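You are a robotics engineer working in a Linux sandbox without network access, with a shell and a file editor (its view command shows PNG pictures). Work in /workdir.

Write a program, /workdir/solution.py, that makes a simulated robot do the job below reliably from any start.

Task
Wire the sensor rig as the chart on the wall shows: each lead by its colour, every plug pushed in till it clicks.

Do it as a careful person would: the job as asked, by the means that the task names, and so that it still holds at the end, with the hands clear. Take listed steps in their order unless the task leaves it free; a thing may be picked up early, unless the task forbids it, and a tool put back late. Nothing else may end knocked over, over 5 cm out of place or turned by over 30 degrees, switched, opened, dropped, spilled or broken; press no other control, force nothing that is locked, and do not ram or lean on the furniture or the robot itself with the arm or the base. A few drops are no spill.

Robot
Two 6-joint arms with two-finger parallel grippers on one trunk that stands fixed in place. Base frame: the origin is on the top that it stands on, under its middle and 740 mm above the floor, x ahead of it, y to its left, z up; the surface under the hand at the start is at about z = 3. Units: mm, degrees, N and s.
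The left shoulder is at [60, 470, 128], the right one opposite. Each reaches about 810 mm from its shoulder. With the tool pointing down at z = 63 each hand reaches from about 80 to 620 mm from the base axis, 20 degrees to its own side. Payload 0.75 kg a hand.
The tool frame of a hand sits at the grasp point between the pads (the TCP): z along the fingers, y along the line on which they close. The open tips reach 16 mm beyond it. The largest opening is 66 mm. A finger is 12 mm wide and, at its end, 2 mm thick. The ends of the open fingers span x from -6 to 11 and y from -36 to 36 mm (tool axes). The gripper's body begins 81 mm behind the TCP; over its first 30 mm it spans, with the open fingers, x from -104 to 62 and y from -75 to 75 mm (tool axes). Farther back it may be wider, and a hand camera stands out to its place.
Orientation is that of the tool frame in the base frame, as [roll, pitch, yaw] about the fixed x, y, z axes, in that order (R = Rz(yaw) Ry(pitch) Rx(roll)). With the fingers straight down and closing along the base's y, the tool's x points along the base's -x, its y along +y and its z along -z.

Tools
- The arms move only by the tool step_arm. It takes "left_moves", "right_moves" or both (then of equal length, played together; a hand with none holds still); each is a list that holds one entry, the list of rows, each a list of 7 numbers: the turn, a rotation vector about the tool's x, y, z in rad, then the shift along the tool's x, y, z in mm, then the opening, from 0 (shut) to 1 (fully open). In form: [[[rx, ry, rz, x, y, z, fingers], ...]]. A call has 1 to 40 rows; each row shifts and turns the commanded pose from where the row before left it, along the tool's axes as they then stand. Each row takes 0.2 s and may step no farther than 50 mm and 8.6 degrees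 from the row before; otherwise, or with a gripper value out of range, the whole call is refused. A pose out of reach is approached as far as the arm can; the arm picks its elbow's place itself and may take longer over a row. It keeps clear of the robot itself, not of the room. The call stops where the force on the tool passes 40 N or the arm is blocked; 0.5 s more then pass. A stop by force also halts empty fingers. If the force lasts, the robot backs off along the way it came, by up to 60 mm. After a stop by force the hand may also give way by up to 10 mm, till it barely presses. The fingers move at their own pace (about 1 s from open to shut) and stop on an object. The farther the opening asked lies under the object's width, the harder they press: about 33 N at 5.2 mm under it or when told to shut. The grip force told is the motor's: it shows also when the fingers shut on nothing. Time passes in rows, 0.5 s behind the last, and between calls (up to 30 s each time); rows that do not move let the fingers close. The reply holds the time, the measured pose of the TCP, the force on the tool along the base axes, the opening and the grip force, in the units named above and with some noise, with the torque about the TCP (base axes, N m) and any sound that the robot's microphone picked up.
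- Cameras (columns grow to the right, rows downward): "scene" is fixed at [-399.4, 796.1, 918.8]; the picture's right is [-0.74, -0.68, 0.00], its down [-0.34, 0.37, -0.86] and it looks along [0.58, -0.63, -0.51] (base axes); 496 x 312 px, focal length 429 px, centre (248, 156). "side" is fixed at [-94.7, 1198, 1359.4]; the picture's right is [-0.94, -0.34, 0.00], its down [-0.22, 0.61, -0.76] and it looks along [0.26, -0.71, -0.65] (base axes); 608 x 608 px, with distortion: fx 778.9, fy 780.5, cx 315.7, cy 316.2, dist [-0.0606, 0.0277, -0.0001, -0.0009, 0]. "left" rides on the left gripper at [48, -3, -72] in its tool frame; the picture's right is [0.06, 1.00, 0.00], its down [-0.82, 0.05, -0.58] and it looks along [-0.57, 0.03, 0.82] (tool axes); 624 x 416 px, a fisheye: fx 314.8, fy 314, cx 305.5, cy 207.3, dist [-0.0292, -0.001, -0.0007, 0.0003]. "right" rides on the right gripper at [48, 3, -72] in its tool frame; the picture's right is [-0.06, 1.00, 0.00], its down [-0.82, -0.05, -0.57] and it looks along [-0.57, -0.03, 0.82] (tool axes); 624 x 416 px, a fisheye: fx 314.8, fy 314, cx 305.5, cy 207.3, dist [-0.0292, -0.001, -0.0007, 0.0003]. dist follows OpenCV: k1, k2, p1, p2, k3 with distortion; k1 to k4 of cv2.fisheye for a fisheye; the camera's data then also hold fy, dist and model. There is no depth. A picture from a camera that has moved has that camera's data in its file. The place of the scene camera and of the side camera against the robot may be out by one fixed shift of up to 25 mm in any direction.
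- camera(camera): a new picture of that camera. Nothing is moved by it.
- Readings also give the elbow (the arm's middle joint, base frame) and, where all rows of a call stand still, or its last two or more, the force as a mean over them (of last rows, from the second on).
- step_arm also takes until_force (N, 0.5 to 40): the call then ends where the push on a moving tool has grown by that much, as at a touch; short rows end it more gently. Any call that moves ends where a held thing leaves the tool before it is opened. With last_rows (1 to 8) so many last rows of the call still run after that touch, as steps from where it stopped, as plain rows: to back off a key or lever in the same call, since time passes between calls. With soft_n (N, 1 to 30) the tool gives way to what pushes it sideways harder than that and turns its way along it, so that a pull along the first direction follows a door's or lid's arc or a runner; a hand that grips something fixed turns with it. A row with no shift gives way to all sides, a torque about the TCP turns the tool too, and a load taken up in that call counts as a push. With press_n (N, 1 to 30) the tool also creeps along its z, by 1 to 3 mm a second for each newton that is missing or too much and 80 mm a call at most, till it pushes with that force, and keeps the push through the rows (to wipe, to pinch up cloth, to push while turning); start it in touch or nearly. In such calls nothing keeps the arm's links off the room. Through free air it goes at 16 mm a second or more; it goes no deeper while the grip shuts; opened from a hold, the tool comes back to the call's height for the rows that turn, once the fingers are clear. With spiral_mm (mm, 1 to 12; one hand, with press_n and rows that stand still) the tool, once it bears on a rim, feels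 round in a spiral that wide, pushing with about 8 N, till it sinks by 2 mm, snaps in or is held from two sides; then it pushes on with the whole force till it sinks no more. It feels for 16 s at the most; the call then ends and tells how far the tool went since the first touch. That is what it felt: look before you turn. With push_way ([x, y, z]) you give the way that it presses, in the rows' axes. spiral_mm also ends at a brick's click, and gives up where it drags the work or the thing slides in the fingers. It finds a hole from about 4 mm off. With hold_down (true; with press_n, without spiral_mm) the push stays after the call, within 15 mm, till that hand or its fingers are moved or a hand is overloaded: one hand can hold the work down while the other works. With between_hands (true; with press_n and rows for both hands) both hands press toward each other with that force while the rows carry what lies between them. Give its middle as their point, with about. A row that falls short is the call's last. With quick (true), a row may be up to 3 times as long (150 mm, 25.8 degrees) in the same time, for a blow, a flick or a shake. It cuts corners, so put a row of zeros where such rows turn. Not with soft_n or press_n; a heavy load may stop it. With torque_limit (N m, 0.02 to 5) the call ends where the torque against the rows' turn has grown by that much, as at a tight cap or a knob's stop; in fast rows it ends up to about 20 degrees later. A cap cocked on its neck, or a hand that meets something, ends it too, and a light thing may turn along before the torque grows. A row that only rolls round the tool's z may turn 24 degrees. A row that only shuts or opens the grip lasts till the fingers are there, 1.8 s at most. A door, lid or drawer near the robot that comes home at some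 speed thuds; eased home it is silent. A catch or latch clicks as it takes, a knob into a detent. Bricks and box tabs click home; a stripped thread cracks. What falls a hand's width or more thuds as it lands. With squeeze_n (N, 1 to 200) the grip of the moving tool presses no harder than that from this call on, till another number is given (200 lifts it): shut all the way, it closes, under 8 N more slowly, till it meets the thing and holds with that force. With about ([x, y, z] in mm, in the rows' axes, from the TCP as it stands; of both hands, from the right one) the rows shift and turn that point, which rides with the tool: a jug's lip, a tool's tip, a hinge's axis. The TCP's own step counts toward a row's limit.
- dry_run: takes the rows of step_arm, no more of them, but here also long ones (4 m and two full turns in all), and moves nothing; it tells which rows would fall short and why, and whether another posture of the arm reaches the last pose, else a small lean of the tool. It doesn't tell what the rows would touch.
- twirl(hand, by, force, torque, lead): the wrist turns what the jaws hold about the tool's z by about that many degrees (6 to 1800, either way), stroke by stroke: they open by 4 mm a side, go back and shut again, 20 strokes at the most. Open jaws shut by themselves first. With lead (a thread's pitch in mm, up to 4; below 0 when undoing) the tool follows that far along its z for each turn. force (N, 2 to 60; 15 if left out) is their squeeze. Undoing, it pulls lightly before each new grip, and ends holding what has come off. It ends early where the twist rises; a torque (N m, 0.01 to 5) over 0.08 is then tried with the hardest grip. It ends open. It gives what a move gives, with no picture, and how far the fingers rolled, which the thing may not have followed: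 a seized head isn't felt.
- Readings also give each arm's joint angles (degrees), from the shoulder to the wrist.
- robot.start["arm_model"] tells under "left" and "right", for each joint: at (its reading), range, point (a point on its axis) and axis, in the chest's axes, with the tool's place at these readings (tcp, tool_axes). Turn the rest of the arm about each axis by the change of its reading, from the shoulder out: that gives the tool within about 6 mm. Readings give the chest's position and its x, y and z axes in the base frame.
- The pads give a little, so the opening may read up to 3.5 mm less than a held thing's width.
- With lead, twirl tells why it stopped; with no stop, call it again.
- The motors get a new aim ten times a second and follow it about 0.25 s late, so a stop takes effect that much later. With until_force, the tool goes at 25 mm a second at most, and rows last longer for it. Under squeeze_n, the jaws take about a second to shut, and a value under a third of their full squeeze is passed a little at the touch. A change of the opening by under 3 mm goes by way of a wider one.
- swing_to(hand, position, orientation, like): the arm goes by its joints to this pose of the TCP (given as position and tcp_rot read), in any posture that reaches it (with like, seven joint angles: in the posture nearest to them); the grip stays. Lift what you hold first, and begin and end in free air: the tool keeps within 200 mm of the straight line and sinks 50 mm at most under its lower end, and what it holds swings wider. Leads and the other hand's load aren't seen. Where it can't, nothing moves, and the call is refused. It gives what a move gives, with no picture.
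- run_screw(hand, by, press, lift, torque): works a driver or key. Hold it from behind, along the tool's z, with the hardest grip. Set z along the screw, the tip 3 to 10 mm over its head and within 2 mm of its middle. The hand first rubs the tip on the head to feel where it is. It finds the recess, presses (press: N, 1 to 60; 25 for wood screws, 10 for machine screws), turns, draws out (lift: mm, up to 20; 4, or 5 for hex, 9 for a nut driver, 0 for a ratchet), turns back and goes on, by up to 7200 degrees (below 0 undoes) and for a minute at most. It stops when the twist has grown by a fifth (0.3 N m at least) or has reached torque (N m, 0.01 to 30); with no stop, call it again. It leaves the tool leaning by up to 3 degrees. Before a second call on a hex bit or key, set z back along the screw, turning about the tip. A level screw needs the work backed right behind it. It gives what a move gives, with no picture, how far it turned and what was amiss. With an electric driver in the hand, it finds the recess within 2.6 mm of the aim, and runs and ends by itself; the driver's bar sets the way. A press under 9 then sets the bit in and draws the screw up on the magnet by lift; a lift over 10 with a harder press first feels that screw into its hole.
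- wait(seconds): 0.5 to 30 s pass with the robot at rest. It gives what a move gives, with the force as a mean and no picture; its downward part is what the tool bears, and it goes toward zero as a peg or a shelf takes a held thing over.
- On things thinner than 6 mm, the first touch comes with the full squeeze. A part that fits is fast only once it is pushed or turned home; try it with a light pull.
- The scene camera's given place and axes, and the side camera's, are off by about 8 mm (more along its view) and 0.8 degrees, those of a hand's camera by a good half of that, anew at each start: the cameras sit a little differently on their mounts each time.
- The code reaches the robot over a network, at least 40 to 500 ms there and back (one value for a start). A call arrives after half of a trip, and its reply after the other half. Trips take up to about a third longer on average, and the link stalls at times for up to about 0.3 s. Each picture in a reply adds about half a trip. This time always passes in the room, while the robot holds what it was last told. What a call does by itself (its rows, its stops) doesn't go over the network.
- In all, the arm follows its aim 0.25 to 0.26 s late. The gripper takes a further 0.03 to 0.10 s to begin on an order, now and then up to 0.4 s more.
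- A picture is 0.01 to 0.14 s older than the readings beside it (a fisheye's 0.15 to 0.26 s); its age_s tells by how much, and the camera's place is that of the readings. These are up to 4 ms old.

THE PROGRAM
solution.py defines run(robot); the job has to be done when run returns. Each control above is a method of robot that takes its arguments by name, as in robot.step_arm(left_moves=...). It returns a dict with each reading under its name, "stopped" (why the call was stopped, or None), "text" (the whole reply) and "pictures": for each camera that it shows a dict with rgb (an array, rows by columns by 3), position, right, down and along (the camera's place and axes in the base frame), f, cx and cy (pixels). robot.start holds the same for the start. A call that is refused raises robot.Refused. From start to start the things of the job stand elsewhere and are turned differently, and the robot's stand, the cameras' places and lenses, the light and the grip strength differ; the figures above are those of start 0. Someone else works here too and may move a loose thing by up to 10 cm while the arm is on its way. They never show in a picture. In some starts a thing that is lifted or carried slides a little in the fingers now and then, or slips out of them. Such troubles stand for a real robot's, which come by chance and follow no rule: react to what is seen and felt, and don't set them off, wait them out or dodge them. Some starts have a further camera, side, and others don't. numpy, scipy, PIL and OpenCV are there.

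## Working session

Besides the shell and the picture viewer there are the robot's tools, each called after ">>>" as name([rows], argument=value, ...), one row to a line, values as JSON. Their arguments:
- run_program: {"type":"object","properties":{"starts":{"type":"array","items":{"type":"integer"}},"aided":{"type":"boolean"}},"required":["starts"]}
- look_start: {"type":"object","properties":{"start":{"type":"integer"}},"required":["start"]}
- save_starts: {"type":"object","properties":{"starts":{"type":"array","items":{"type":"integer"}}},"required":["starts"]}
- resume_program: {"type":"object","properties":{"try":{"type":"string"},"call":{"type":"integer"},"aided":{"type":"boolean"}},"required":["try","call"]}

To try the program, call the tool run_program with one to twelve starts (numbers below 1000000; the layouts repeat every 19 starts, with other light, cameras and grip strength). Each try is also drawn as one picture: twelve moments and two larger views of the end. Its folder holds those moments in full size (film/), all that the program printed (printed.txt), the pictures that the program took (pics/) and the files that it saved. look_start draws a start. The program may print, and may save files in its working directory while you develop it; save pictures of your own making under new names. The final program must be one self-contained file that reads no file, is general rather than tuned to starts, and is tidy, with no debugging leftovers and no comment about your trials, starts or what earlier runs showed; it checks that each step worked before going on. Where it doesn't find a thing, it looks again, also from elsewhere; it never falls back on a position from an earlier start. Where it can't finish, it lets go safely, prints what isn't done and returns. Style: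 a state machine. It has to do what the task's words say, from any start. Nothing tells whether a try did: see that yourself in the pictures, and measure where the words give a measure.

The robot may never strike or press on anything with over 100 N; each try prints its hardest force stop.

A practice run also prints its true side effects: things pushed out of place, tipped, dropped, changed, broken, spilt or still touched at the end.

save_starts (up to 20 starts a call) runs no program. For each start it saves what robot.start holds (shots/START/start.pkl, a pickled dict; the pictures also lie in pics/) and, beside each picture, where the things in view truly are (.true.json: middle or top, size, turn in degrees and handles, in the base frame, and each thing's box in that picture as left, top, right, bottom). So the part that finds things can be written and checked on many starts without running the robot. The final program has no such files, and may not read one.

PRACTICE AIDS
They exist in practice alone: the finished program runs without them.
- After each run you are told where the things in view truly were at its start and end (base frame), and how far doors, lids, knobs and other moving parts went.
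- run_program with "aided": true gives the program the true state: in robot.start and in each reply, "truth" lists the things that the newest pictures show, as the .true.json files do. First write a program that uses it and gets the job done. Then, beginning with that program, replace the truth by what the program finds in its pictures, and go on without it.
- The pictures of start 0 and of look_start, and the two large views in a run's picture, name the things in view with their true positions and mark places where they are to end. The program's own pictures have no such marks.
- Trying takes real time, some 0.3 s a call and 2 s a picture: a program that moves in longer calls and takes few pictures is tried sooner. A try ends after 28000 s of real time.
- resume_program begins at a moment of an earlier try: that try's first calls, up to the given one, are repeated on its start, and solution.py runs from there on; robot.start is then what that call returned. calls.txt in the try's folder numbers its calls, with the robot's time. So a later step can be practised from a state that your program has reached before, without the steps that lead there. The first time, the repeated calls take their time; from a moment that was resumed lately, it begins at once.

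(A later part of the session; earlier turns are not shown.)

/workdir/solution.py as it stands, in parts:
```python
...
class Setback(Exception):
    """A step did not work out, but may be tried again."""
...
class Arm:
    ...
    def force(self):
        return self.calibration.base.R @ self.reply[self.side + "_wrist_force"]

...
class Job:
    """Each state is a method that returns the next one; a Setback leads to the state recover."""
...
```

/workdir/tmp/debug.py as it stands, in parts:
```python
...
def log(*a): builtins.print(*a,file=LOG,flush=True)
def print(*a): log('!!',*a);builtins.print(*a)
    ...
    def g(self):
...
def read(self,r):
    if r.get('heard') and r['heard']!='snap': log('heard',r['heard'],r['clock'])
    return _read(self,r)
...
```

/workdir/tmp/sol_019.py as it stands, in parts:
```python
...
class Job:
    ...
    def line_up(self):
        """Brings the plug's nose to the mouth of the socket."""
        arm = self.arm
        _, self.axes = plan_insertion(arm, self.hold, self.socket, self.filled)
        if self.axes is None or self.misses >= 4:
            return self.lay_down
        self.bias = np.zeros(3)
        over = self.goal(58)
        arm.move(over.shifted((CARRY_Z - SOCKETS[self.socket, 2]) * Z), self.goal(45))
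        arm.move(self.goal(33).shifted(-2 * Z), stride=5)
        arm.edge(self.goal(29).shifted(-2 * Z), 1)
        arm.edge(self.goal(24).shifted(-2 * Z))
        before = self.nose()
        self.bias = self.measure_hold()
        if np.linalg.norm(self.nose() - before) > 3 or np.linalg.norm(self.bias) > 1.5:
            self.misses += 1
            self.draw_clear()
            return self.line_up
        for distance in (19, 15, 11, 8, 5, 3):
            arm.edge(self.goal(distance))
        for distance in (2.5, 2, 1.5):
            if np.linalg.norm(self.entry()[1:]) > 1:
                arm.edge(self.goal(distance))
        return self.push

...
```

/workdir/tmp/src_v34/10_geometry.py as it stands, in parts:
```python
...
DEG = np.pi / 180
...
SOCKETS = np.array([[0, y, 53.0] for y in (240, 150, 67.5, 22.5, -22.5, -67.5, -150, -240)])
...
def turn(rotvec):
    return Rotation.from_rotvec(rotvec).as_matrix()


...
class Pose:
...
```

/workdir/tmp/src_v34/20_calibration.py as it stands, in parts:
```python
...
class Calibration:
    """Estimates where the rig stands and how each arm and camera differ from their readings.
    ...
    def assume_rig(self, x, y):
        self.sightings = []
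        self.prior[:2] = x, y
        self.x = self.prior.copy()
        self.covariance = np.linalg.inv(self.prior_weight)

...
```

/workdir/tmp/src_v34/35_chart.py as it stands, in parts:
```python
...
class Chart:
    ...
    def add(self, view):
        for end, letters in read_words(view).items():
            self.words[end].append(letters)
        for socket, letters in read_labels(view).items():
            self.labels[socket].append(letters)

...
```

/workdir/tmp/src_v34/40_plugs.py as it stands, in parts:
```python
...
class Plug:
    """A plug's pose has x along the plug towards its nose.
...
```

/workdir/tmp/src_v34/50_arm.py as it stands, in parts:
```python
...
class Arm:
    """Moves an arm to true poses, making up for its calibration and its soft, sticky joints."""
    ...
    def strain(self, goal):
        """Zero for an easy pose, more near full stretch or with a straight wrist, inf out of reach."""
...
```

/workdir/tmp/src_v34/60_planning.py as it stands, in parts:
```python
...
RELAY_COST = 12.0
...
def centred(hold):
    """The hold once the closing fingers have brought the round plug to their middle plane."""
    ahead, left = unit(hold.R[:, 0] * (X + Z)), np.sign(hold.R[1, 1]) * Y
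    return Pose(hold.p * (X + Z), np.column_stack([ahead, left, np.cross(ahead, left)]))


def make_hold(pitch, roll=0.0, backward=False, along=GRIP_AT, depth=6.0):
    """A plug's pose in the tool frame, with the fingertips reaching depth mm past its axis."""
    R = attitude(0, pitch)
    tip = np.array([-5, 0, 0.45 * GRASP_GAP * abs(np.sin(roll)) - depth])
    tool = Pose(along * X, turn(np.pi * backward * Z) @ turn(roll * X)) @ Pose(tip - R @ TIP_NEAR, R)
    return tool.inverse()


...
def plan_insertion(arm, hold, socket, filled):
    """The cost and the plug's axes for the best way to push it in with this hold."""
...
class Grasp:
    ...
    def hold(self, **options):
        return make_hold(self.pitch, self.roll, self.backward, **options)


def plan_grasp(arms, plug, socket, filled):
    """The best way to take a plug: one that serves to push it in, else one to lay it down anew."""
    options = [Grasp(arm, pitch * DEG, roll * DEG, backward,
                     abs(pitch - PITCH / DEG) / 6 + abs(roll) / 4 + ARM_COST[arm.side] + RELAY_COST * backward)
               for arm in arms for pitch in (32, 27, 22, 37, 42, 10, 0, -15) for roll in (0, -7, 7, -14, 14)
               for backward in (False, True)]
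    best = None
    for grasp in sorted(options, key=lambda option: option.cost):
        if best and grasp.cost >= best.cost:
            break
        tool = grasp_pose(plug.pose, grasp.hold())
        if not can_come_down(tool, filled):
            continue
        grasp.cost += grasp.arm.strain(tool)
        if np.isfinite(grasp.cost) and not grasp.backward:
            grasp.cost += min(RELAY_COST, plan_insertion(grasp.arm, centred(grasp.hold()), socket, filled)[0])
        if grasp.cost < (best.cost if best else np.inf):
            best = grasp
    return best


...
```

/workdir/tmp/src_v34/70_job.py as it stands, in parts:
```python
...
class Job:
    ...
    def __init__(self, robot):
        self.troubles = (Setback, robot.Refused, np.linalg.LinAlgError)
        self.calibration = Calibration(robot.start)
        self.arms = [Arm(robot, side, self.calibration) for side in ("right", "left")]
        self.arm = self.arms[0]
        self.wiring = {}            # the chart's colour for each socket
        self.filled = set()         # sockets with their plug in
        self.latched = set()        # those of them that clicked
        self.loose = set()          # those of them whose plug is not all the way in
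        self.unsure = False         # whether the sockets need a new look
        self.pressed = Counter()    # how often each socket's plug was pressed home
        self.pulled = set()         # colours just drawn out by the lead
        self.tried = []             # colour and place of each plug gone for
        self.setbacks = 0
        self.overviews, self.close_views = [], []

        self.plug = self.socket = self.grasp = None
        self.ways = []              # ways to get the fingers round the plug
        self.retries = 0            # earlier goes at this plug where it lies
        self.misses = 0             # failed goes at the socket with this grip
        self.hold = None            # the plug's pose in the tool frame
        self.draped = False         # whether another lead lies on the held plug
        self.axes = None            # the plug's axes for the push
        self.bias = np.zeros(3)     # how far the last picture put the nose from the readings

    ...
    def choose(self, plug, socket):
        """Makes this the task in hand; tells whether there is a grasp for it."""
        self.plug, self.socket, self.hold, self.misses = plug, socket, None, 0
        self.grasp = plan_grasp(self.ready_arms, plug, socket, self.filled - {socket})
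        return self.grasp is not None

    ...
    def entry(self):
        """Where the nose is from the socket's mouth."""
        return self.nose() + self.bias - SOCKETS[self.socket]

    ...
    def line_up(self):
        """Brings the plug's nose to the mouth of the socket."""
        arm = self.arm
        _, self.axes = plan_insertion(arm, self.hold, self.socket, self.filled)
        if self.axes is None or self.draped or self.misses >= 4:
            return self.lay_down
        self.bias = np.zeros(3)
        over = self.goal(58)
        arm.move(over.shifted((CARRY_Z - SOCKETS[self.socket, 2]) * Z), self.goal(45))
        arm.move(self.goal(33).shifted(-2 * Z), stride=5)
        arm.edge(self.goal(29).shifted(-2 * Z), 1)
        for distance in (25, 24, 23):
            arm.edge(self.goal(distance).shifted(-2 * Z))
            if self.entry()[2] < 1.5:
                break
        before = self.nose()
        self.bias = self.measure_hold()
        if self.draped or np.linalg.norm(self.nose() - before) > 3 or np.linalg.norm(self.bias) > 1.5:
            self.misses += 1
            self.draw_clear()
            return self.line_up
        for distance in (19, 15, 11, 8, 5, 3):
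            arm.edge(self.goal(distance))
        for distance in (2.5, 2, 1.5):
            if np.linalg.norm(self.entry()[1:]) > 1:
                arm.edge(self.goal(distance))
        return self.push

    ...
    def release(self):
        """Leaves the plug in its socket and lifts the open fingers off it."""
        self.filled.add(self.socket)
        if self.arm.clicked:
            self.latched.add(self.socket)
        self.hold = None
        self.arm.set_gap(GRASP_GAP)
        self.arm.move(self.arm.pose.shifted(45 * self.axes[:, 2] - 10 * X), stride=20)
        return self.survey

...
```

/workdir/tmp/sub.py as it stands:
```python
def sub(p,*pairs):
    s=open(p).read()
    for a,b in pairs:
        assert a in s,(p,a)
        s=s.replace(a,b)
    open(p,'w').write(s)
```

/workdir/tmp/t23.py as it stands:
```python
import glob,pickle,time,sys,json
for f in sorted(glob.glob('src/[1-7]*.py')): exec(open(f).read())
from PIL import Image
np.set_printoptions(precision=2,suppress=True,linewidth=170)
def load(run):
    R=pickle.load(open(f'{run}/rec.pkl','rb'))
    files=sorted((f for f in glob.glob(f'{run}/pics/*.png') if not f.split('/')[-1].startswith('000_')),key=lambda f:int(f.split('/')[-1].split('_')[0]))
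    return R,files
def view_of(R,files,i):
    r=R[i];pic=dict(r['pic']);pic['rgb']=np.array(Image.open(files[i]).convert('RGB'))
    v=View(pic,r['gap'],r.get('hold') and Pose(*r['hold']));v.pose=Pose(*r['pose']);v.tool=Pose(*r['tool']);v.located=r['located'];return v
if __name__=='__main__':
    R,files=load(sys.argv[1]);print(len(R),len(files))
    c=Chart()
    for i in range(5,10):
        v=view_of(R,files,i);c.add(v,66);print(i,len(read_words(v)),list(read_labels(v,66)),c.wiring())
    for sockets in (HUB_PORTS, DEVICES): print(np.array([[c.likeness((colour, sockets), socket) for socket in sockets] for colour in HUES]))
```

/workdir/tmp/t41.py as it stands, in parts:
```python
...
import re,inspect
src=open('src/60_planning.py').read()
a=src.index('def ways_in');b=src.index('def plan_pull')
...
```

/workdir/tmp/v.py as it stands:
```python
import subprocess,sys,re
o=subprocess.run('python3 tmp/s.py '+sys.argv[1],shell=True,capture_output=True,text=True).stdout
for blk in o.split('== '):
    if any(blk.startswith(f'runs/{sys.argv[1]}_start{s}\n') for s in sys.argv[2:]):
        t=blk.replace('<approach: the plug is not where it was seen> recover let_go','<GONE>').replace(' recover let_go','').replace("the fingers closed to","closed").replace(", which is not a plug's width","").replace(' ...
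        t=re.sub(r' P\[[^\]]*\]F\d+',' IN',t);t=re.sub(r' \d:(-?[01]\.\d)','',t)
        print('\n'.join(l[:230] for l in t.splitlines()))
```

```bash
cd /workdir && for d in 029_start380011 029_start950017; do grep -B3 -A5 blocked runs/$d/log.txt | cut -c1-330; done; grep -c . runs/034_start57017/calls.txt; grep -n -i "block" runs/034_start57017/calls.txt | head; tail -42 runs/034_start57017/log.txt | cut -c1-200
```

```text
364s pic48 approach [-213.3   83.3   12.5] tilt -1 fit 0.94 clutter 0.00
377s pic49 take gap 13.0 hold [-11.8   0.   22.6]
394s pic50 line_up entry [-2.4  0.2 -0.1] bias [ 0.1  0.3 -0.5] hold [-12.   -0.2  23.1] pitch 31 roll 14 F 26
!! push: stopped in row 4 (right hand): the arm was blocked; the commanded pose is now the measured one
#trace -27,-1.1,-2.1 -24,-0.2,-2.0 -20,-0.4,-0.7 -15,0.0,-0.6 -10,-0.6,-0.6 -8,0.2,-0.7 -4,-0.4,0.0 -2,0.2,-0.1 -0,0.3,-0.0 1,0.2,-0.1
#trace lean 3:2.7,0.2,-0.2|-3,0,2 6:3.9,0.4,-0.1|-6,-1,-0 8:4.8,0.3,-0.0|-9,-3,-2 10:5.1,0.3,0.1|-14,-5,-3 13:6.0,0.1,0.2|-14,-3,-2 16:6.4,0.1,0.2|-16,-4,-3 18:7.1,-0.3,0.5|-21,-8,-3 20:9.6,-0.3,1.2|-20,-3,-3 grip 33.2
410s pic50 push entry [10.8 -1.3  1.3] bias [ 0.1  0.3 -0.5] hold [-12.   -0.2  23.1] pitch 31 roll 14 F 23
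430s pic54 survey orange [-108.6 -283.2   11.3] h-76 -> 6 right p32 r0 b0 c0.0
438s pic56 approach [-110.9 -284.7   13.4] tilt 2 fit 0.94 clutter 0.00
365s pic58 approach [-101.9  122.3   11.2] tilt -1 fit 0.94 clutter 0.00
376s pic59 take gap 13.2 hold [-12.7   0.1  23.4]
388s pic60 line_up entry [-3.  -0.1 -0.7] bias [ 0.1  0.1 -0. ] hold [-13.    0.1  23.7] pitch 36 roll 21 F 20
!! push: stopped in row 3 (right hand): the arm was blocked; the commanded pose is now the measured one
#trace -30,0.4,-1.5 -25,0.9,-1.5 -19,0.1,0.1 -14,-1.1,-0.2 -12,0.4,0.1 -9,0.2,0.3 -5,0.4,0.9 -3,-0.1,-0.7 1,0.2,-0.6 1,0.4,-0.4
#trace lean 3:2.9,0.4,-0.4|-10,-9,1 6:3.8,0.6,-0.3|-4,1,0 8:4.6,0.9,-0.1|-6,3,1 10:5.2,0.8,0.1|-10,-1,-1 13:5.4,0.9,0.3|-12,2,-2 16:6.6,0.7,0.8|-10,6,-0 18:7.8,0.1,1.7|-18,-3,-2 20:9.3,0.0,2.5|-17,2,-2 grip 33.0
402s pic60 push entry [ 9.7 -1.8  2.3] bias [ 0.1  0.1 -0. ] hold [-13.    0.1  23.7] pitch 36 roll 21 F 23
410s pic61 survey blue [-203.2  177.4   10.6] h-1 -> 2 right p32 r0 b0 c0.0
415s pic63 approach [-204.6  176.9   12.6] tilt -1 fit 0.76 clutter 0.00
976
1375s pic199 push entry [10.3 -2.   3. ] bias [-0.  -0.  -0.8] hold [-13.9  -0.2  26.9] pitch 31 roll 21 F 23
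1379s pic199 survey 
  in socket 1 (1.5, 0.92)
  in socket 0 (-1.5, 0.96)
  in socket 2 (-0.1, 0.94)
  in socket 4 (0.2, 0.69)
  in socket 3 (-1.1, 0.94)
  in socket 4 (-0.4, 0.96)
  in socket 3 (-0.8, 0.72)
  in socket 5 (-0.5, 0.96)
  in socket 7 (-0.1, 0.94)
  in socket 6 (0.2, 0.96)
1391s pic203 inspect 
# back 0 aside 0 gap 26 err [-3.8  1.4 -3. ]
1419s pic204 press_home 
1423s pic204 survey 
  in socket 1 (1.2, 0.92)
  in socket 0 (0.7, 0.96)
  in socket 2 (-0.3, 0.96)
  in socket 4 (0.1, 0.72)
  in socket 3 (-1.3, 0.96)
  in socket 4 (-0.1, 0.96)
  in socket 3 (-1.0, 0.71)
  in socket 5 (-0.6, 0.96)
  in socket 7 (-0.2, 0.94)
  in socket 6 (0.3, 0.96)
1435s pic208 inspect 
1459s pic209 press_home 
1462s pic209 survey 
  in socket 1 (1.4, 0.9)
  in socket 0 (0.6, 0.96)
  in socket 2 (-0.2, 0.96)
  in socket 4 (0.4, 0.68)
  in socket 3 (-0.2, 0.96)
  in socket 4 (-0.4, 0.96)
  in socket 3 (-0.1, 0.71)
  in socket 5 (-0.5, 0.96)
  in socket 7 (0.1, 0.94)
  in socket 6 (0.3, 0.96)
1476s pic213 inspect 
!! The rig is wired as the chart shows.
#trace rss 319 cpu 111
```

```bash
cd /workdir && python3 - <<'E'
exec(open('tmp/sub.py').read())
sub('src/60_planning.py',
('''def plan_grasp(arms, plug, socket, filled):
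    """The best way to take a plug: one that serves to push it in, else one to lay it down anew."""
''','''def plan_grasp(arms, plug, socket, filled, failed):
    """The best way to take a plug: one that serves to push it in, else one to lay it down anew.

    It must serve even if the plug sits a little tipped in the fingers. The like of the failed grasps is avoided.
    """
'''),
('''        grasp.cost += grasp.arm.strain(tool)
        if np.isfinite(grasp.cost) and not grasp.backward:
            grasp.cost += min(RELAY_COST, plan_insertion(grasp.arm, centred(grasp.hold()), socket, filled)[0])
''','''        grasp.cost += grasp.arm.strain(tool)
        grasp.cost += sum(3 + 2 * (other.pitch == grasp.pitch) for other in failed
                          if other.arm is grasp.arm and other.backward == grasp.backward)
        if np.isfinite(grasp.cost) and not grasp.backward:
            holds = [centred(make_hold(grasp.pitch + tip * DEG, grasp.roll)) for tip in (-3, 3)]
            grasp.cost += min(RELAY_COST, max(plan_insertion(grasp.arm, hold, socket, filled)[0] for hold in holds))
'''))
sub('src/70_job.py',
('''        self.tried = []             # colour and place of each plug gone for
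''','''        self.tried = []             # colour and place of each plug gone for
        self.failed = defaultdict(list)  # for each socket, the grasps that did not get a plug into it
'''),
('''plan_grasp(self.ready_arms, plug, socket, self.filled - {socket})''','''plan_grasp(self.ready_arms, plug, socket, self.filled - {socket}, self.failed[socket])'''),
('''        if self.axes is None or self.draped or self.misses >= 4:
            return self.lay_down
''','''        if self.axes is None or self.misses >= 4:
            self.failed[self.socket].append(self.grasp)
            return self.lay_down
        if self.draped:
            return self.lay_down
'''))
E
cat > tmp/t45.py <<'E'
exec(open('tmp/t23.py').read().split("if __name__")[0])
s=pickle.load(open('shots/17/start.pkl','rb'))
class R: start=s
cal=Calibration(s)
arms=[Arm(R,side,cal) for side in ('right','left')]
for rig in ((478,-200),(485,-192),(528,-200),(537,-192),(545,-190)):
  cal.assume_rig(*rig)
  for socket in range(8):
    o=[]
    for p,h in (((-100,123),14),((-160,200),50),((-120,-50),-20),(None,0)):
        plug=Plug('yellow',Pose(np.array([*p,11.]) if p else SOCKETS[socket]-13*X,turn(h*DEG*Z)))
        t=time.time();g=plan_grasp(arms,plug,socket,set(range(8))-{socket},[]);t=time.time()-t
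        r=plan_insertion(g.arm,centred(g.hold()),socket,set(range(8))-{socket})[1] if g else None
        o.append(f'{g.arm.side[0]} p{g.pitch/DEG:.0f} r{g.roll/DEG:.0f} c{g.cost:.1f} R{np.arcsin(r[2,1])/DEG if r is not None else 99:.0f} {t:.1f}s' if g else 'none')
    if socket in (0,1,2,7) : print(rig,socket,' | '.join(o))
E
python3 tmp/t45.py
```

```text
(478, -200) 0 r p32 r0 c1.0 R7 0.2s | r p32 r0 c1.0 R7 0.2s | r p32 r0 c1.0 R7 0.2s | r p37 r0 c2.5 R7 0.1s
(478, -200) 1 r p32 r0 c0.0 R0 0.0s | r p32 r0 c0.0 R0 0.0s | r p32 r0 c0.0 R0 0.0s | r p32 r0 c0.0 R0 0.0s
(478, -200) 2 r p32 r0 c0.0 R0 0.0s | r p32 r0 c0.0 R0 0.0s | r p32 r0 c0.0 R0 0.0s | r p32 r0 c0.0 R0 0.0s
(478, -200) 7 r p32 r0 c0.4 R0 0.0s | r p32 r0 c0.4 R0 0.0s | r p32 r0 c0.4 R0 0.0s | r p32 r0 c0.4 R0 0.0s
(485, -192) 0 r p32 r0 c1.3 R14 0.3s | r p32 r0 c1.3 R14 0.3s | r p32 r0 c1.3 R14 0.3s | r p42 r0 c3.5 R7 0.4s
(485, -192) 1 r p32 r0 c0.0 R0 0.0s | r p32 r0 c0.0 R0 0.0s | r p32 r0 c0.0 R0 0.0s | r p32 r0 c0.0 R0 0.0s
(485, -192) 2 r p32 r0 c0.0 R0 0.0s | r p32 r0 c0.0 R0 0.0s | r p32 r0 c0.0 R0 0.0s | r p32 r0 c0.0 R0 0.0s
(485, -192) 7 r p32 r0 c0.2 R0 0.0s | r p32 r0 c0.2 R0 0.0s | r p32 r0 c0.2 R0 0.0s | r p32 r0 c0.2 R0 0.0s
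(528, -200) 0 r p37 r0 c2.3 R14 1.1s | r p37 r0 c2.3 R14 1.1s | r p37 r0 c2.3 R14 1.1s | r p42 r7 c5.5 R14 0.7s
(528, -200) 1 r p32 r0 c0.0 R0 0.0s | r p32 r0 c0.0 R0 0.0s | r p32 r0 c0.0 R0 0.0s | r p32 r0 c0.0 R0 0.0s
(528, -200) 2 r p32 r0 c0.0 R0 0.0s | r p32 r0 c0.0 R0 0.0s | r p32 r0 c0.0 R0 0.0s | r p32 r0 c0.0 R0 0.0s
(528, -200) 7 r p32 r0 c0.0 R0 0.0s | r p32 r0 c0.0 R0 0.0s | r p32 r0 c0.0 R0 0.0s | r p32 r0 c0.0 R0 0.0s
(537, -192) 0 r p37 r0 c2.7 R21 2.1s | r p37 r0 c2.7 R21 2.1s | r p37 r0 c2.7 R21 2.1s | r p37 r14 c7.1 R21 0.6s
(537, -192) 1 r p32 r0 c0.1 R0 0.0s | r p32 r0 c0.1 R0 0.0s | r p32 r0 c0.1 R0 0.0s | r p32 r0 c0.1 R0 0.0s
(537, -192) 2 r p32 r0 c0.0 R0 0.0s | r p32 r0 c0.0 R0 0.0s | r p32 r0 c0.0 R0 0.0s | r p32 r0 c0.0 R0 0.0s
(537, -192) 7 r p32 r0 c0.0 R0 0.0s | r p32 r0 c0.0 R0 0.0s | r p32 r0 c0.0 R0 0.0s | r p32 r0 c0.0 R0 0.0s
(545, -190) 0 r p37 r0 c2.8 R21 2.3s | r p37 r0 c2.8 R21 2.3s | r p37 r0 c2.8 R21 2.2s | r p42 r14 c7.8 R21 0.5s
(545, -190) 1 r p32 r0 c0.4 R0 0.0s | r p32 r0 c0.4 R0 0.0s | r p32 r0 c0.4 R0 0.0s | r p32 r0 c0.4 R0 0.0s
(545, -190) 2 r p32 r0 c0.0 R0 0.0s | r p32 r0 c0.0 R0 0.0s | r p32 r0 c0.0 R0 0.0s | r p32 r0 c0.0 R0 0.0s
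(545, -190) 7 r p32 r0 c0.0 R0 0.0s | r p32 r0 c0.0 R0 0.0s | r p32 r0 c0.0 R0 0.0s | r p32 r0 c0.0 R0 0.0s
```

```bash
cd /workdir && python3 - <<'E'
import glob,re,collections
st=collections.defaultdict(collections.Counter)
for f in sorted(glob.glob('runs/0[23]*/log.txt')):
    if int(f[5:8])<24: continue
    s=None;bl=False;nc=False
    for l in open(f):
        m=re.search(r'-> (\d) (right|left)',l)
        if m: s=(int(m[1]),m[2]);bl=nc=False
        if 'blocked' in l: bl=True;print(f,s,l[:60].strip())
        if 'no click' in l: nc=True
        m=re.search(r' push entry.* F (\d+)',l)
        if m: st[s][m[1]+'b'*bl+'n'*nc]+=1
for k in sorted(st): print(k,sorted(st[k].items()))
E
```

```text
runs/029_start380011/log.txt (0, 'right') !! push: stopped in row 4 (right hand): the arm was blocked;
runs/029_start950017/log.txt (0, 'right') !! push: stopped in row 3 (right hand): the arm was blocked;
runs/034_start57017/log.txt (0, 'right') !! push: stopped in row 4 (right hand): the arm was blocked;
(0, 'right') [('13', 4), ('16', 23), ('18', 22), ('18n', 1), ('20', 2), ('20n', 3), ('23b', 2), ('23bn', 1), ('23n', 1), ('8n', 2)]
(1, 'left') [('18', 3)]
(1, 'right') [('13', 1), ('16', 7), ('18', 32), ('18n', 1), ('20', 9), ('23', 2), ('8n', 1)]
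(2, 'left') [('18', 1), ('8n', 2)]
(2, 'right') [('16', 7), ('18', 32), ('20', 17), ('23', 1)]
(3, 'right') [('16', 2), ('18', 16), ('18n', 1), ('20', 28), ('23', 11), ('8n', 1)]
(4, 'right') [('18', 2), ('20', 32), ('23', 19), ('23n', 1), ('26', 6), ('28', 3), ('8n', 1)]
(5, 'right') [('18', 6), ('20', 31), ('20n', 1), ('23', 14), ('26', 5), ('8n', 2)]
(6, 'right') [('20', 11), ('23', 17), ('23n', 1), ('26', 28), ('28', 1), ('33n', 1), ('8n', 1)]
(7, 'right') [('18', 1), ('20', 12), ('23', 27), ('23n', 1), ('26', 11), ('28', 4), ('30', 1), ('8n', 1)]
```

```bash
cd /workdir && python3 - <<'E'
exec(open('tmp/sub.py').read())
sub('src/70_job.py',
('''            self.latched.add(self.socket)
        self.hold = None
''','''            self.latched.add(self.socket)
        else:
            self.failed[self.socket].append(self.grasp)
        self.hold = None
'''))
E
cat tmp/faults.py; cat tmp/build.sh
```

```text
_choose=Job.choose
LEFT=[0]
def choose(self,plug,socket):
    if plug.pose.p[1]>130 and LEFT[0]<2 and socket not in self.filled:
        self.plug,self.socket,self.hold,self.misses=plug,socket,None,0
        self.grasp=plan_grasp(self.arms[1:],plug,socket,self.filled-{socket})
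        if self.grasp: return True
        log('# left cannot')
    return _choose(self,plug,socket)
Job.choose=choose
_take=Job.take
def take(self):
    if self.arm.side=='left': LEFT[0]+=1
    return _take(self)
Job.take=take
_mh=Job.measure_hold
N=[0]
def measure_hold(self):
    N[0]+=1
    if N[0] in (2,7,14):
        log('# drop at',self.nose().round())
        self.arm.robot.step_arm(**{self.arm.side+'_moves':[[[0,0,0,0,0,0,.5]]*3]})
        self.arm.send([],5)
    return _mh(self)
Job.measure_hold=measure_hold
cd /workdir
if [ "$1" = final ]; then cat src/[1-7]*.py > solution.py; else cat src/[1-7]*.py tmp/debug.py > solution.py; fi
python3 -m pyflakes solution.py 2>/dev/null | head; python3 -c "import ast;ast.parse(open('solution.py').read())"
```

```bash
cd /workdir && bash tmp/build.sh && awk 'length>120' src/*.py; python3 -c "print([(n,n%19) for n in (57017,57018,57019,57020)])"
```

```text
[(57017, 17), (57018, 18), (57019, 0), (57020, 1)]
```

>>> run_program(starts=[57017,57018,57019,57020])

```text
start 57017: the program ran to its end; ended at 590 s after 405 calls; force stops 0; side effects: none; picture: runs/035_start57017/film.png
truly, at the start (base frame, mm): yellow lead middle [283.0, -76.0, 7.0]; yellow plug middle [412.0, -93.0, 11.0], turned -121.0 degrees; yellow plug middle [370.0, -163.0, 11.0], turned -119.0 degrees; blue lead middle [200.0, 21.0, 5.0]; blue plug middle [320.0, 61.0, 11.0], turned -91.0 degrees; blue plug middle [319.0, -23.0, 11.0], turned -91.0 degrees; orange lead middle [341.0, -363.0, 6.0]; orange plug middle [467.0, -375.0, 11.0], turned -114.0 degrees; orange plug middle [432.0, -451.0, 11.0], turned -114.0 degrees; green lead middle [326.0, -196.0, 6.0]; green plug middle [448.0, -228.0, 11.0], turned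 -124.0 degrees; green plug middle [401.0, -298.0, 11.0], turned -124.0 degrees; small oiler middle [260.0, 180.0, 59.0], turned -90.0 degrees; marking blue tin middle [260.0, 255.0, 16.0], turned -90.0 degrees; red caddy middle [450.0, 290.0, 15.0], turned -90.0 degrees; orange oilstone middle [250.0, 338.0, 13.0], turned 0.0 degrees
truly, at the end (base frame, mm): yellow lead middle [405.0, -76.0, 31.0]; yellow plug middle [510.0, 39.0, 54.0], turned -87.0 degrees; yellow plug middle [511.0, -178.0, 54.0], turned -89.0 degrees; blue lead middle [395.0, -96.0, 31.0]; blue plug middle [511.0, -50.0, 54.0], turned -88.0 degrees; blue plug middle [510.0, -133.0, 54.0], turned -88.0 degrees; orange lead middle [394.0, -312.0, 30.0]; orange plug middle [511.0, -268.0, 53.0], turned -89.0 degrees; orange plug middle [511.0, -350.0, 54.0], turned -90.0 degrees; green lead middle [404.0, -331.0, 34.0]; green plug middle [511.0, -223.0, 54.0], turned -88.0 degrees; green plug middle [510.0, -440.0, 54.0], turned -91.0 degrees; black loupe middle [260.0, 410.0, 20.0], turned -90.0 degrees; orange oilstone middle [250.0, 338.0, 13.0], turned 0.0 degrees; marking blue tin middle [260.0, 255.0, 16.0], turned -90.0 degrees; small oiler middle [260.0, 180.0, 59.0], turned -90.0 degrees
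push: stopped in row 3 (right hand): the arm was blocked; the commanded pose is now the measured one
The rig is wired as the chart shows.

start 57018: the program ran to its end; ended at 520 s after 403 calls; force stops 0; side effects: none; picture: runs/035_start57018/film.png
truly, at the start (base frame, mm): yellow lead middle [350.0, -138.0, 6.0]; yellow plug middle [467.0, -89.0, 11.0], turned -86.0 degrees; yellow plug middle [472.0, -173.0, 11.0], turned -86.0 degrees; blue lead middle [305.0, -48.0, 6.0]; blue plug middle [401.0, 34.0, 11.0], turned -69.0 degrees; blue plug middle [431.0, -44.0, 11.0], turned -69.0 degrees; orange lead middle [192.0, -301.0, 6.0]; orange plug middle [317.0, -278.0, 11.0], turned -98.0 degrees; orange plug middle [304.0, -361.0, 11.0], turned -99.0 degrees; green lead middle [320.0, -266.0, 6.0]; green plug middle [435.0, -213.0, 11.0], turned -84.0 degrees; green plug middle [443.0, -296.0, 11.0], turned -84.0 degrees; small oiler middle [260.0, 180.0, 59.0], turned -90.0 degrees; marking blue tin middle [260.0, 255.0, 16.0], turned -90.0 degrees; red caddy middle [450.0, 290.0, 15.0], turned -90.0 degrees; orange oilstone middle [250.0, 338.0, 13.0], turned 0.0 degrees
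truly, at the end (base frame, mm): yellow lead middle [404.0, -69.0, 34.0]; yellow plug middle [510.0, 39.0, 54.0], turned -89.0 degrees; yellow plug middle [511.0, -178.0, 54.0], turned -90.0 degrees; blue lead middle [395.0, -93.0, 31.0]; blue plug middle [511.0, -51.0, 54.0], turned -88.0 degrees; blue plug middle [511.0, -133.0, 54.0], turned -89.0 degrees; orange lead middle [394.0, -309.0, 32.0]; orange plug middle [510.0, -268.0, 54.0], turned -91.0 degrees; orange plug middle [511.0, -350.0, 54.0], turned -91.0 degrees; green lead middle [404.0, -332.0, 34.0]; green plug middle [511.0, -223.0, 54.0], turned -88.0 degrees; green plug middle [511.0, -440.0, 54.0], turned -90.0 degrees; black loupe middle [260.0, 410.0, 20.0], turned -90.0 degrees; orange oilstone middle [250.0, 338.0, 13.0], turned 0.0 degrees; small oiler middle [260.0, 180.0, 59.0], turned -90.0 degrees; red caddy middle [450.0, 290.0, 15.0], turned -90.0 degrees
push: stopped in row 4 (right hand): the arm was blocked; the commanded pose is now the measured one
The rig is wired as the chart shows.

start 57019: the program ran to its end; ended at 601 s after 424 calls; force stops 0; side effects: none; picture: runs/035_start57019/film.png
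truly, at the start (base frame, mm): yellow lead middle [345.0, -97.0, 6.0]; yellow plug middle [469.0, -75.0, 11.0], turned -100.0 degrees; yellow plug middle [456.0, -158.0, 11.0], turned -100.0 degrees; blue lead middle [354.0, 9.0, 6.0]; blue plug middle [474.0, 51.0, 11.0], turned -90.0 degrees; blue plug middle [474.0, -33.0, 11.0], turned -90.0 degrees; orange lead middle [226.0, -284.0, 6.0]; orange plug middle [353.0, -292.0, 11.0], turned -113.0 degrees; orange plug middle [320.0, -369.0, 11.0], turned -113.0 degrees; green lead middle [349.0, -261.0, 7.0]; green plug middle [473.0, -221.0, 11.0], turned -98.0 degrees; green plug middle [461.0, -305.0, 11.0], turned -98.0 degrees; black loupe middle [260.0, 410.0, 20.0], turned -90.0 degrees; orange oilstone middle [250.0, 338.0, 13.0], turned 0.0 degrees; red caddy middle [450.0, 290.0, 15.0], turned -90.0 degrees; marking blue tin middle [260.0, 255.0, 16.0], turned -90.0 degrees
truly, at the end (base frame, mm): yellow lead middle [405.0, -70.0, 32.0]; yellow plug middle [511.0, 40.0, 53.0], turned -89.0 degrees; yellow plug middle [511.0, -178.0, 53.0], turned -89.0 degrees; blue lead middle [395.0, -88.0, 28.0]; blue plug middle [511.0, -50.0, 52.0], turned -92.0 degrees; blue plug middle [511.0, -133.0, 54.0], turned -89.0 degrees; orange lead middle [394.0, -307.0, 33.0]; orange plug middle [511.0, -268.0, 54.0], turned -90.0 degrees; orange plug middle [510.0, -350.0, 54.0], turned -91.0 degrees; green lead middle [407.0, -339.0, 29.0]; green plug middle [511.0, -223.0, 54.0], turned -89.0 degrees; green plug middle [511.0, -440.0, 54.0], turned -90.0 degrees; black loupe middle [260.0, 410.0, 20.0], turned -90.0 degrees; orange oilstone middle [250.0, 338.0, 13.0], turned 0.0 degrees; marking blue tin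 middle [260.0, 255.0, 16.0], turned -90.0 degrees; small oiler middle [260.0, 180.0, 59.0], turned -90.0 degrees
push: no click with the nose 0 mm in
The rig is wired as the chart shows.

start 57020: the program ran to its end; ended at 635 s after 425 calls; force stops 0; side effects: none; picture: runs/035_start57020/film.png
truly, at the start (base frame, mm): yellow lead middle [214.0, -182.0, 6.0]; yellow plug middle [303.0, -99.0, 11.0], turned -62.0 degrees; yellow plug middle [343.0, -172.0, 11.0], turned -62.0 degrees; blue lead middle [221.0, -10.0, 6.0]; blue plug middle [340.0, 33.0, 11.0], turned -89.0 degrees; blue plug middle [341.0, -50.0, 11.0], turned -89.0 degrees; orange lead middle [291.0, -385.0, 6.0]; orange plug middle [415.0, -358.0, 11.0], turned -97.0 degrees; orange plug middle [404.0, -441.0, 11.0], turned -97.0 degrees; green lead middle [167.0, -285.0, 6.0]; green plug middle [272.0, -213.0, 11.0], turned -75.0 degrees; green plug middle [293.0, -294.0, 11.0], turned -75.0 degrees; small oiler middle [210.0, 180.0, 59.0], turned -90.0 degrees; marking blue tin middle [210.0, 255.0, 16.0], turned -90.0 degrees; red caddy middle [400.0, 290.0, 15.0], turned -90.0 degrees; orange oilstone middle [200.0, 338.0, 13.0], turned 0.0 degrees
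truly, at the end (base frame, mm): yellow lead middle [355.0, -65.0, 34.0]; yellow plug middle [461.0, 40.0, 54.0], turned -88.0 degrees; yellow plug middle [461.0, -178.0, 54.0], turned -90.0 degrees; blue lead middle [346.0, -86.0, 30.0]; blue plug middle [461.0, -50.0, 53.0], turned -89.0 degrees; blue plug middle [461.0, -132.0, 53.0], turned -90.0 degrees; orange lead middle [345.0, -311.0, 31.0]; orange plug middle [460.0, -268.0, 54.0], turned -90.0 degrees; orange plug middle [461.0, -350.0, 54.0], turned -90.0 degrees; green lead middle [354.0, -330.0, 35.0]; green plug middle [461.0, -223.0, 54.0], turned -89.0 degrees; green plug middle [460.0, -440.0, 54.0], turned -91.0 degrees; black loupe middle [210.0, 410.0, 20.0], turned -90.0 degrees; orange oilstone middle [200.0, 338.0, 13.0], turned 0.0 degrees; red caddy middle [400.0, 290.0, 15.0], turned -90.0 degrees; marking blue tin middle [210.0, 255.0, 16.0], turned -90.0 degrees
take: the fingers closed to 3.3 mm, which is not a plug's width
The rig is wired as the chart shows.
```

```bash
cd /workdir && python3 tmp/v.py 035 57017 57018 57019 57020; for s in 57017 57018; do grep -B1 -A3 blocked runs/035_start$s/log.txt | cut -c1-330; done; grep -B2 -A4 "no click" runs/035_start57019/log.txt | cut -c1-300
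```

```text
runs/035_start57017
 find_rig pic5 read_chart pic6 prepare_left_arm
pic14 o(-56,-177) h-25>5 r f0.85 g13.8 IN <# g<o>
pic22 o(-92,-256) h-31>6 r f0.96 g13.1 IN
pic30 g(-122,-101) h-35>7 r f0.94 g13.8 IN
pic38 g(-71,-29) h12>4 r f0.94 g13.4 IN
pic46 y(-152,34) h-28>3 r f0.88 g13.9 IN
pic54 y(-101,122) h13>0 r p37 r0 b0 c2.5 f0.85 g12.8 <push: stopped in row 3 (right hand): the arm was blocked; the commande> IN
pic62 b(-203,178) h-1>2 r f0.94 g13.5 IN
pic67 b(-200,264) h69>1 r f0.94 g13.3 IN
pic71 survey inspect <The rig is wired as the chart shows.>
runs/035_start57018
 find_rig pic5 read_chart pic7 prepare_left_arm <# g<o>
pic15 o(-205,-79) h-8>5 r f0.94 g13.3 IN <# g<o y<o>
pic23 o(-218,-192) h-66>6 r f0.96 g13.2 IN
pic31 g(-79,-96) h6>7 r f0.93 g14.0 IN
pic39 g(-87,-8) h20>4 r f0.93 g13.1 IN
pic47 b(-91,158) h21>2 r f0.96 g13.9 IN <# y<b>
pic55 b(-122,240) h33>1 r f0.94 g13.0 IN
pic60 y(-55,112) h4>0 r p37 r0 b0 c2.5 f0.90 g14.0 <push: stopped in row 4 (right hand): the arm was blocked; the commande> IN
pic65 y(-49,24) h-8>3 r f0.94 g13.1 IN
pic69 survey inspect <The rig is wired as the chart shows.>
runs/035_start57019
 find_rig pic5 read_chart pic6 prepare_left_arm <# o<g>
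pic14 g(-61,-106) h-9>7 r c0.4 f0.94 g13.8 IN <# o<g>
pic22 g(-49,-18) h16>4 r f0.94 g13.0 IN
pic30 y(-67,41) h-9>3 r f0.94 g14.1 IN
pic38 b(-47,168) h0>2 r f0.92 g13.7 IN <# o<y y<b>
pic46 b(-50,255) h21>1 r c0.5 f0.94 g13.0 IN <# o<y>
pic54 y(-52,128) h-7>0 r c1.9 f0.93 g13.4 <push: no click with the nose 0 mm in> IN IN
pic61 o(-158,-122) h-24>5 r f0.86 risk0.18 <# back 24 aside 0 gap 26 err [-1.1 -1.4 -0. ]> g13.1 IN
pic66 o(-205,-192) h-65>6 r f0.94 g13.1 IN
pic70 survey inspect <The rig is wired as the chart shows.>
runs/035_start57020
 find_rig pic5 read_chart pic6 prepare_left_arm
pic14 b(-131,150) h1>2 r f0.94 g14.0 IN <# y<b>
pic22 b(-131,237) h36>1 r f0.94 g13.2 IN <# y<g>
pic30 o(-58,-159) h-7>5 r f0.94 g14.0 IN <# g<o y<g y<o>
pic38 o(-69,-246) h-17>6 r f0.86 g13.1 IN <# g<y>
pic46 y(-169,104) h29>0 r c1.0 f0.96 g13.7 IN
pic54 y(-127,12) h-36>3 r f0.96 g13.4 IN
pic60 g(-200,-12) h14>4 r f0.92 g14.1 IN
pic66 g(-178,-93) h15>7 r c0.3 f0.85 risk0.29 <# back 36 aside 0 gap 26 err [-0.3  1.  -0.3]> g3.3 <take: closed 3.3 mm>
pic69 g(-161,-161) h-59>7 r c0.3 f0.68 risk0.25 <# back 36 aside 0 gap 26 err [-1.3  0.3 -2.2]> g13.3 IN
pic73 survey 3:None 1:2.0 inspect <The rig is wired as the chart shows.>
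432s pic58 line_up entry [-2.4  0.  -0. ] bias [ 0.1 -0.2 -0.4] hold [-13.3  -0.4  22.8] pitch 35 roll 21 F 20
!! push: stopped in row 3 (right hand): the arm was blocked; the commanded pose is now the measured one
#trace -28,-1.3,-1.9 -25,1.1,-1.4 -19,-0.3,-0.2 -15,0.4,-0.6 -11,0.8,0.1 -7,-0.4,0.1 -6,0.1,0.1 -2,0.0,-0.0 -0,1.1,-0.0 1,0.4,-0.5
#trace lean 3:2.4,0.8,-0.6|-7,-5,-0 6:2.9,0.9,-0.5|-8,-2,0 8:5.8,0.3,0.5|-5,2,-0 10:6.0,0.6,0.5|-11,-1,-1 13:5.9,0.2,0.6|-16,-4,-3 16:6.8,0.2,0.9|-16,-3,-1 18:9.1,-0.0,1.7|-12,6,-2 20:9.5,-0.0,1.9|-19,1,-2 grip 32.9
448s pic58 push entry [10.  -2.2  2. ] bias [ 0.1 -0.2 -0.4] hold [-13.3  -0.4  22.8] pitch 36 roll 21 F 23
438s pic64 line_up entry [-3.2 -0.1 -0.3] bias [ 0.1  0.3 -0.6] hold [-10.   -0.1  21.8] pitch 38 roll 21 F 23
!! push: stopped in row 4 (right hand): the arm was blocked; the commanded pose is now the measured one
#trace -28,0.1,-1.8 -26,0.8,-2.7 -19,0.9,0.1 -16,0.9,-0.4 -10,0.1,0.2 -9,1.2,-0.0 -5,0.6,-0.3 -3,-0.1,-0.3 -1,0.8,-0.5 0,0.6,-0.5
#trace lean 3:2.8,0.7,-0.5|-3,3,2 6:3.0,0.8,-0.5|-8,-1,-0 8:3.1,0.9,-0.5|-9,-1,-1 10:3.8,1.0,0.1|-11,-1,-0 13:4.6,0.1,1.6|-17,-6,-1 16:4.9,0.1,2.0|-18,-5,-1 18:7.2,-0.2,2.9|-14,3,1 grip 29.8
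451s pic64 push entry [ 8.4 -1.4  3. ] bias [ 0.1  0.3 -0.6] hold [-10.   -0.1  21.8] pitch 38 roll 21 F 20
396s pic57 take gap 13.4 hold [-11.2  -0.3  21.5]
413s pic58 line_up entry [-1.2  0.2  0.1] bias [ 0.2  0.3 -0.3] hold [-11.5  -0.2  21.9] pitch 32 roll 21 F 18
!! push: no click with the nose 0 mm in
#trace -29,0.0,-1.4 -25,0.3,-1.4 -19,0.3,-1.2 -15,-0.1,-0.1 -11,-0.3,0.4 -8,-0.2,-0.3 -4,0.3,-0.6 -2,-0.6,-1.4 -2,-0.8,-1.3 -1,0.2,0.1 -1,1.6,0.9 -0,2.6,-0.1
#trace lean 3:-0.2,3.3,0.1|-4,1,3 6:-0.2,3.3,-0.4|-4,4,2 8:0.0,3.8,-1.0|-5,9,2 grip 32.9
424s pic59 push entry [-47.7  -5.4  21.9] bias [ 0.2  0.3 -0.3] hold [-11.7  -0.4  21.7] pitch 32 roll 21 F 8
438s pic60 line_up entry [-2.1  0.4  0.4] bias [ 0.4  0.  -0.3] hold [-11.6  -0.4  21.6] pitch 31 roll 14 F 8
```

```bash
cd /workdir && cat > tmp/faults_b.py <<'E'

_lean2=Arm.lean
def lean2(self,force,steer):
    if self.side=='right' and JOB[0].socket==0 and force[0]>11: raise Setback('injected block')
    return _lean2(self,force,steer)
Arm.lean=lean2
_ph=Job.press_home
def press_home(self):
    g=self.grasp;log('# press with',g.arm.side,round(g.pitch/DEG),round(g.roll/DEG),round(g.cost,1));r=_ph(self);log('# clicked',g.arm.clicked,getattr(g.arm,'peak',0));return r
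Job.press_home=press_home
E
bash tmp/build.sh && cat tmp/faults_b.py >> solution.py
```

```text
(no output)
```

>>> run_program(starts=[57018,57021])

```text
start 57018: the program ran to its end; ended at 869 s after 656 calls; force stops 0; side effects: none; picture: runs/036_start57018/film.png
truly, at the start (base frame, mm): yellow lead middle [350.0, -138.0, 6.0]; yellow plug middle [467.0, -89.0, 11.0], turned -86.0 degrees; yellow plug middle [472.0, -173.0, 11.0], turned -86.0 degrees; blue lead middle [305.0, -48.0, 6.0]; blue plug middle [401.0, 34.0, 11.0], turned -69.0 degrees; blue plug middle [431.0, -44.0, 11.0], turned -69.0 degrees; orange lead middle [192.0, -301.0, 6.0]; orange plug middle [317.0, -278.0, 11.0], turned -98.0 degrees; orange plug middle [304.0, -361.0, 11.0], turned -99.0 degrees; green lead middle [320.0, -266.0, 6.0]; green plug middle [435.0, -213.0, 11.0], turned -84.0 degrees; green plug middle [443.0, -296.0, 11.0], turned -84.0 degrees; small oiler middle [260.0, 180.0, 59.0], turned -90.0 degrees; marking blue tin middle [260.0, 255.0, 16.0], turned -90.0 degrees; red caddy middle [450.0, 290.0, 15.0], turned -90.0 degrees; orange oilstone middle [250.0, 338.0, 13.0], turned 0.0 degrees
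truly, at the end (base frame, mm): yellow lead middle [407.0, -63.0, 34.0]; yellow plug middle [511.0, 41.0, 54.0], turned -91.0 degrees; yellow plug middle [510.0, -177.0, 53.0], turned -90.0 degrees; blue lead middle [395.0, -88.0, 27.0]; blue plug middle [510.0, -50.0, 53.0], turned -89.0 degrees; blue plug middle [511.0, -133.0, 52.0], turned -89.0 degrees; orange lead middle [394.0, -310.0, 32.0]; orange plug middle [510.0, -268.0, 54.0], turned -90.0 degrees; orange plug middle [511.0, -350.0, 54.0], turned -90.0 degrees; green lead middle [405.0, -333.0, 34.0]; green plug middle [511.0, -223.0, 54.0], turned -88.0 degrees; green plug middle [511.0, -440.0, 54.0], turned -90.0 degrees; black loupe middle [260.0, 410.0, 20.0], turned -90.0 degrees; orange oilstone middle [250.0, 338.0, 13.0], turned 0.0 degrees; small oiler middle [260.0, 180.0, 59.0], turned -90.0 degrees; red caddy middle [450.0, 290.0, 15.0], turned -90.0 degrees
push: injected block
push: no click with the nose 5 mm in
push: injected block
push: no click with the nose 4 mm in
push: injected block
push: no click with the nose 4 mm in
push: injected block
push: no click with the nose 5 mm in
push: injected block
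push: no click with the nose 4 mm in
push: injected block
push: no click with the nose 4 mm in
push: no click with the nose -2 mm in
push: injected block
push: no click with the nose 6 mm in
The rig is wired as the chart shows.

start 57021: the program ran to its end; ended at 610 s after 455 calls; force stops 0; side effects: none; picture: runs/036_start57021/film.png
truly, at the start (base frame, mm): yellow lead middle [215.0, -210.0, 7.0]; yellow plug middle [299.0, -112.0, 11.0], turned -54.0 degrees; yellow plug middle [334.0, -181.0, 11.0], turned -62.0 degrees; blue lead middle [283.0, -85.0, 6.0]; blue plug middle [390.0, -17.0, 11.0], turned -77.0 degrees; blue plug middle [409.0, -98.0, 11.0], turned -77.0 degrees; orange lead middle [308.0, -413.0, 6.0]; orange plug middle [426.0, -367.0, 11.0], turned -88.0 degrees; orange plug middle [429.0, -451.0, 11.0], turned -88.0 degrees; green lead middle [296.0, -270.0, 6.0]; green plug middle [421.0, -248.0, 11.0], turned -100.0 degrees; green plug middle [407.0, -331.0, 11.0], turned -99.0 degrees; black loupe middle [210.0, 410.0, 20.0], turned -90.0 degrees; red caddy middle [400.0, 290.0, 15.0], turned -90.0 degrees; orange oilstone middle [200.0, 338.0, 13.0], turned 0.0 degrees; marking blue tin middle [210.0, 255.0, 16.0], turned -90.0 degrees
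truly, at the end (base frame, mm): yellow lead middle [354.0, -69.0, 35.0]; yellow plug middle [461.0, 40.0, 52.0], turned -90.0 degrees; yellow plug middle [461.0, -177.0, 53.0], turned -90.0 degrees; blue lead middle [346.0, -87.0, 30.0]; blue plug middle [462.0, -50.0, 53.0], turned -90.0 degrees; blue plug middle [461.0, -132.0, 54.0], turned -91.0 degrees; orange lead middle [345.0, -310.0, 30.0]; orange plug middle [461.0, -267.0, 54.0], turned -90.0 degrees; orange plug middle [461.0, -350.0, 52.0], turned -88.0 degrees; green lead middle [354.0, -331.0, 34.0]; green plug middle [460.0, -223.0, 53.0], turned -89.0 degrees; green plug middle [461.0, -440.0, 54.0], turned -91.0 degrees; black loupe middle [210.0, 410.0, 20.0], turned -90.0 degrees; orange oilstone middle [200.0, 338.0, 13.0], turned 0.0 degrees; red caddy middle [400.0, 290.0, 15.0], turned -90.0 degrees; marking blue tin middle [210.0, 255.0, 16.0], turned -90.0 degrees
push: injected block
push: no click with the nose 6 mm in
press_home: injected block
The rig is wired as the chart shows.
```

```bash
cd /workdir && grep -n "press\|clicked\|in socket 0\|-> 0" runs/036_start57018/log.txt runs/036_start57021/log.txt | cut -c1-200
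```

```text
runs/036_start57018/log.txt:49:412s pic60 survey yellow [-54.9 111.6  10.5] h3 -> 0 right p37 r0 b0 c2.4
runs/036_start57018/log.txt:82:576s pic76 survey yellow [-84.3 186.5  10.2] h7 -> 0 right p42 r0 b0 c6.1
runs/036_start57018/log.txt:111:710s pic88 survey yellow [-44.3  71.3  10.3] h-28 -> 0 right p37 r0 b0 c10.4
runs/036_start57018/log.txt:123:  in socket 0 (-4.2, 0.96)
runs/036_start57018/log.txt:133:# press with left 32 0 8.0
runs/036_start57018/log.txt:134:804s pic97 press_home 
runs/036_start57018/log.txt:135:# clicked True 20.0
runs/036_start57018/log.txt:138:  in socket 0 None
runs/036_start57018/log.txt:149:  in socket 0 (0.2, 0.71)
runs/036_start57018/log.txt:151:# press with right 32 0 0.0
runs/036_start57018/log.txt:152:848s pic103 press_home 
runs/036_start57018/log.txt:153:# clicked False 20.0
runs/036_start57018/log.txt:156:  in socket 0 (0.8, 0.96)
runs/036_start57018/log.txt:167:  in socket 0 (0.1, 0.68)
runs/036_start57021/log.txt:13:113s pic22 survey yellow [-173.5   91.4   10.6] h35 -> 0 right p32 r0 b0 c1.0
runs/036_start57021/log.txt:24:  in socket 0 (-4.0, 0.96)
runs/036_start57021/log.txt:42:  in socket 0 (-4.3, 0.96)
runs/036_start57021/log.txt:44:# press with right 37 0 5.4
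runs/036_start57021/log.txt:45:!! press_home: injected block
runs/036_start57021/log.txt:46:193s pic34 press_home 
runs/036_start57021/log.txt:47:# clicked False 11.0
runs/036_start57021/log.txt:93:  in socket 0 (-3.9, 0.96)
runs/036_start57021/log.txt:103:# press with left 32 0 8.0
runs/036_start57021/log.txt:104:587s pic84 press_home 
runs/036_start57021/log.txt:105:# clicked True 20.0
runs/036_start57021/log.txt:108:  in socket 0 (-0.0, 0.94)
```

```bash
cd /workdir && sed -n 18,47p runs/036_start57021/log.txt | cut -c1-200 | grep -v trace | tr '\n' ';'; echo; sed -n 120,170p runs/036_start57018/log.txt | cut -c1-100 | tr '\n' ';'
```

```text
!! push: no click with the nose 6 mm in;154s pic26 push entry [6.  0.3 0. ] bias [ 0.2  0.1 -0. ] hold [-4.1  0.2 19.6] pitch 34 roll 14 F 10;157s pic26 survey ;  in socket 1 None;  in socket 0 (-4.0, 0.96);  in socket 2 None;  in socket 4 None;  in socket 3 (0.5, 0.96);  in socket 4 None;  in socket 3 (0.2, 0.69);  in socket 5 None;  in socket 7 None;  in socket 6 None;  in socket 5 None;  in socket 7 None;  in socket 6 None;  in socket 2 None;  in socket 4 None;  in socket 3 (0.8, 0.96);  in socket 5 None;  in socket 2 None;  in socket 1 None;  in socket 0 (-4.3, 0.96);174s pic33 inspect ;# press with right 37 0 5.4;!! press_home: injected block;193s pic34 press_home ;# clicked False 11.0;
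763s pic92 push entry [ 6.6 -0.8  2.3] bias [0.2 0.3 1. ] hold [-14.    0.1  29. ] pitch 35 roll 21 ;766s pic92 survey ;  in socket 1 (0.8, 0.92);  in socket 0 (-4.2, 0.96);  in socket 2 (-4.5, 0.96);  in socket 4 (0.6, 0.57);  in socket 3 (-0.4, 0.96);  in socket 4 (0.7, 0.96);  in socket 3 (-0.5, 0.74);  in socket 5 (-0.2, 0.96);  in socket 7 (0.7, 0.94);  in socket 6 (0.1, 0.96);777s pic96 inspect ;# press with left 32 0 8.0;804s pic97 press_home ;# clicked True 20.0;780s pic97 survey ;  in socket 1 (0.8, 0.83);  in socket 0 None;  in socket 2 (-4.2, 0.96);  in socket 4 None;  in socket 3 (-0.5, 0.96);  in socket 4 (0.5, 0.96);  in socket 3 (-0.7, 0.69);  in socket 5 (-0.4, 0.96);  in socket 7 (0.6, 0.94);  in socket 6 (-0.0, 0.96);  in socket 2 (-4.3, 0.94);  in socket 1 (0.7, 0.9);  in socket 0 (0.2, 0.71);827s pic102 inspect ;# press with right 32 0 0.0;848s pic103 press_home ;# clicked False 20.0;851s pic103 survey ;  in socket 1 (0.6, 0.82);  in socket 0 (0.8, 0.96);  in socket 2 (-1.0, 0.96);  in socket 4 (0.9, 0.62);  in socket 3 (-0.4, 0.94);  in socket 4 (0.6, 0.94);  in socket 3 (-0.5, 0.69);  in socket 5 (-0.3, 0.96);  in socket 7 (0.7, 0.96);  in socket 6 (-0.0, 0.96);  in socket 2 (-0.6, 0.94);  in socket 1 (0.4, 0.9);  in socket 0 (0.1, 0.68);865s pic108 inspect ;!! The rig is wired as the chart shows.;#trace rss 253 cpu 64;
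```

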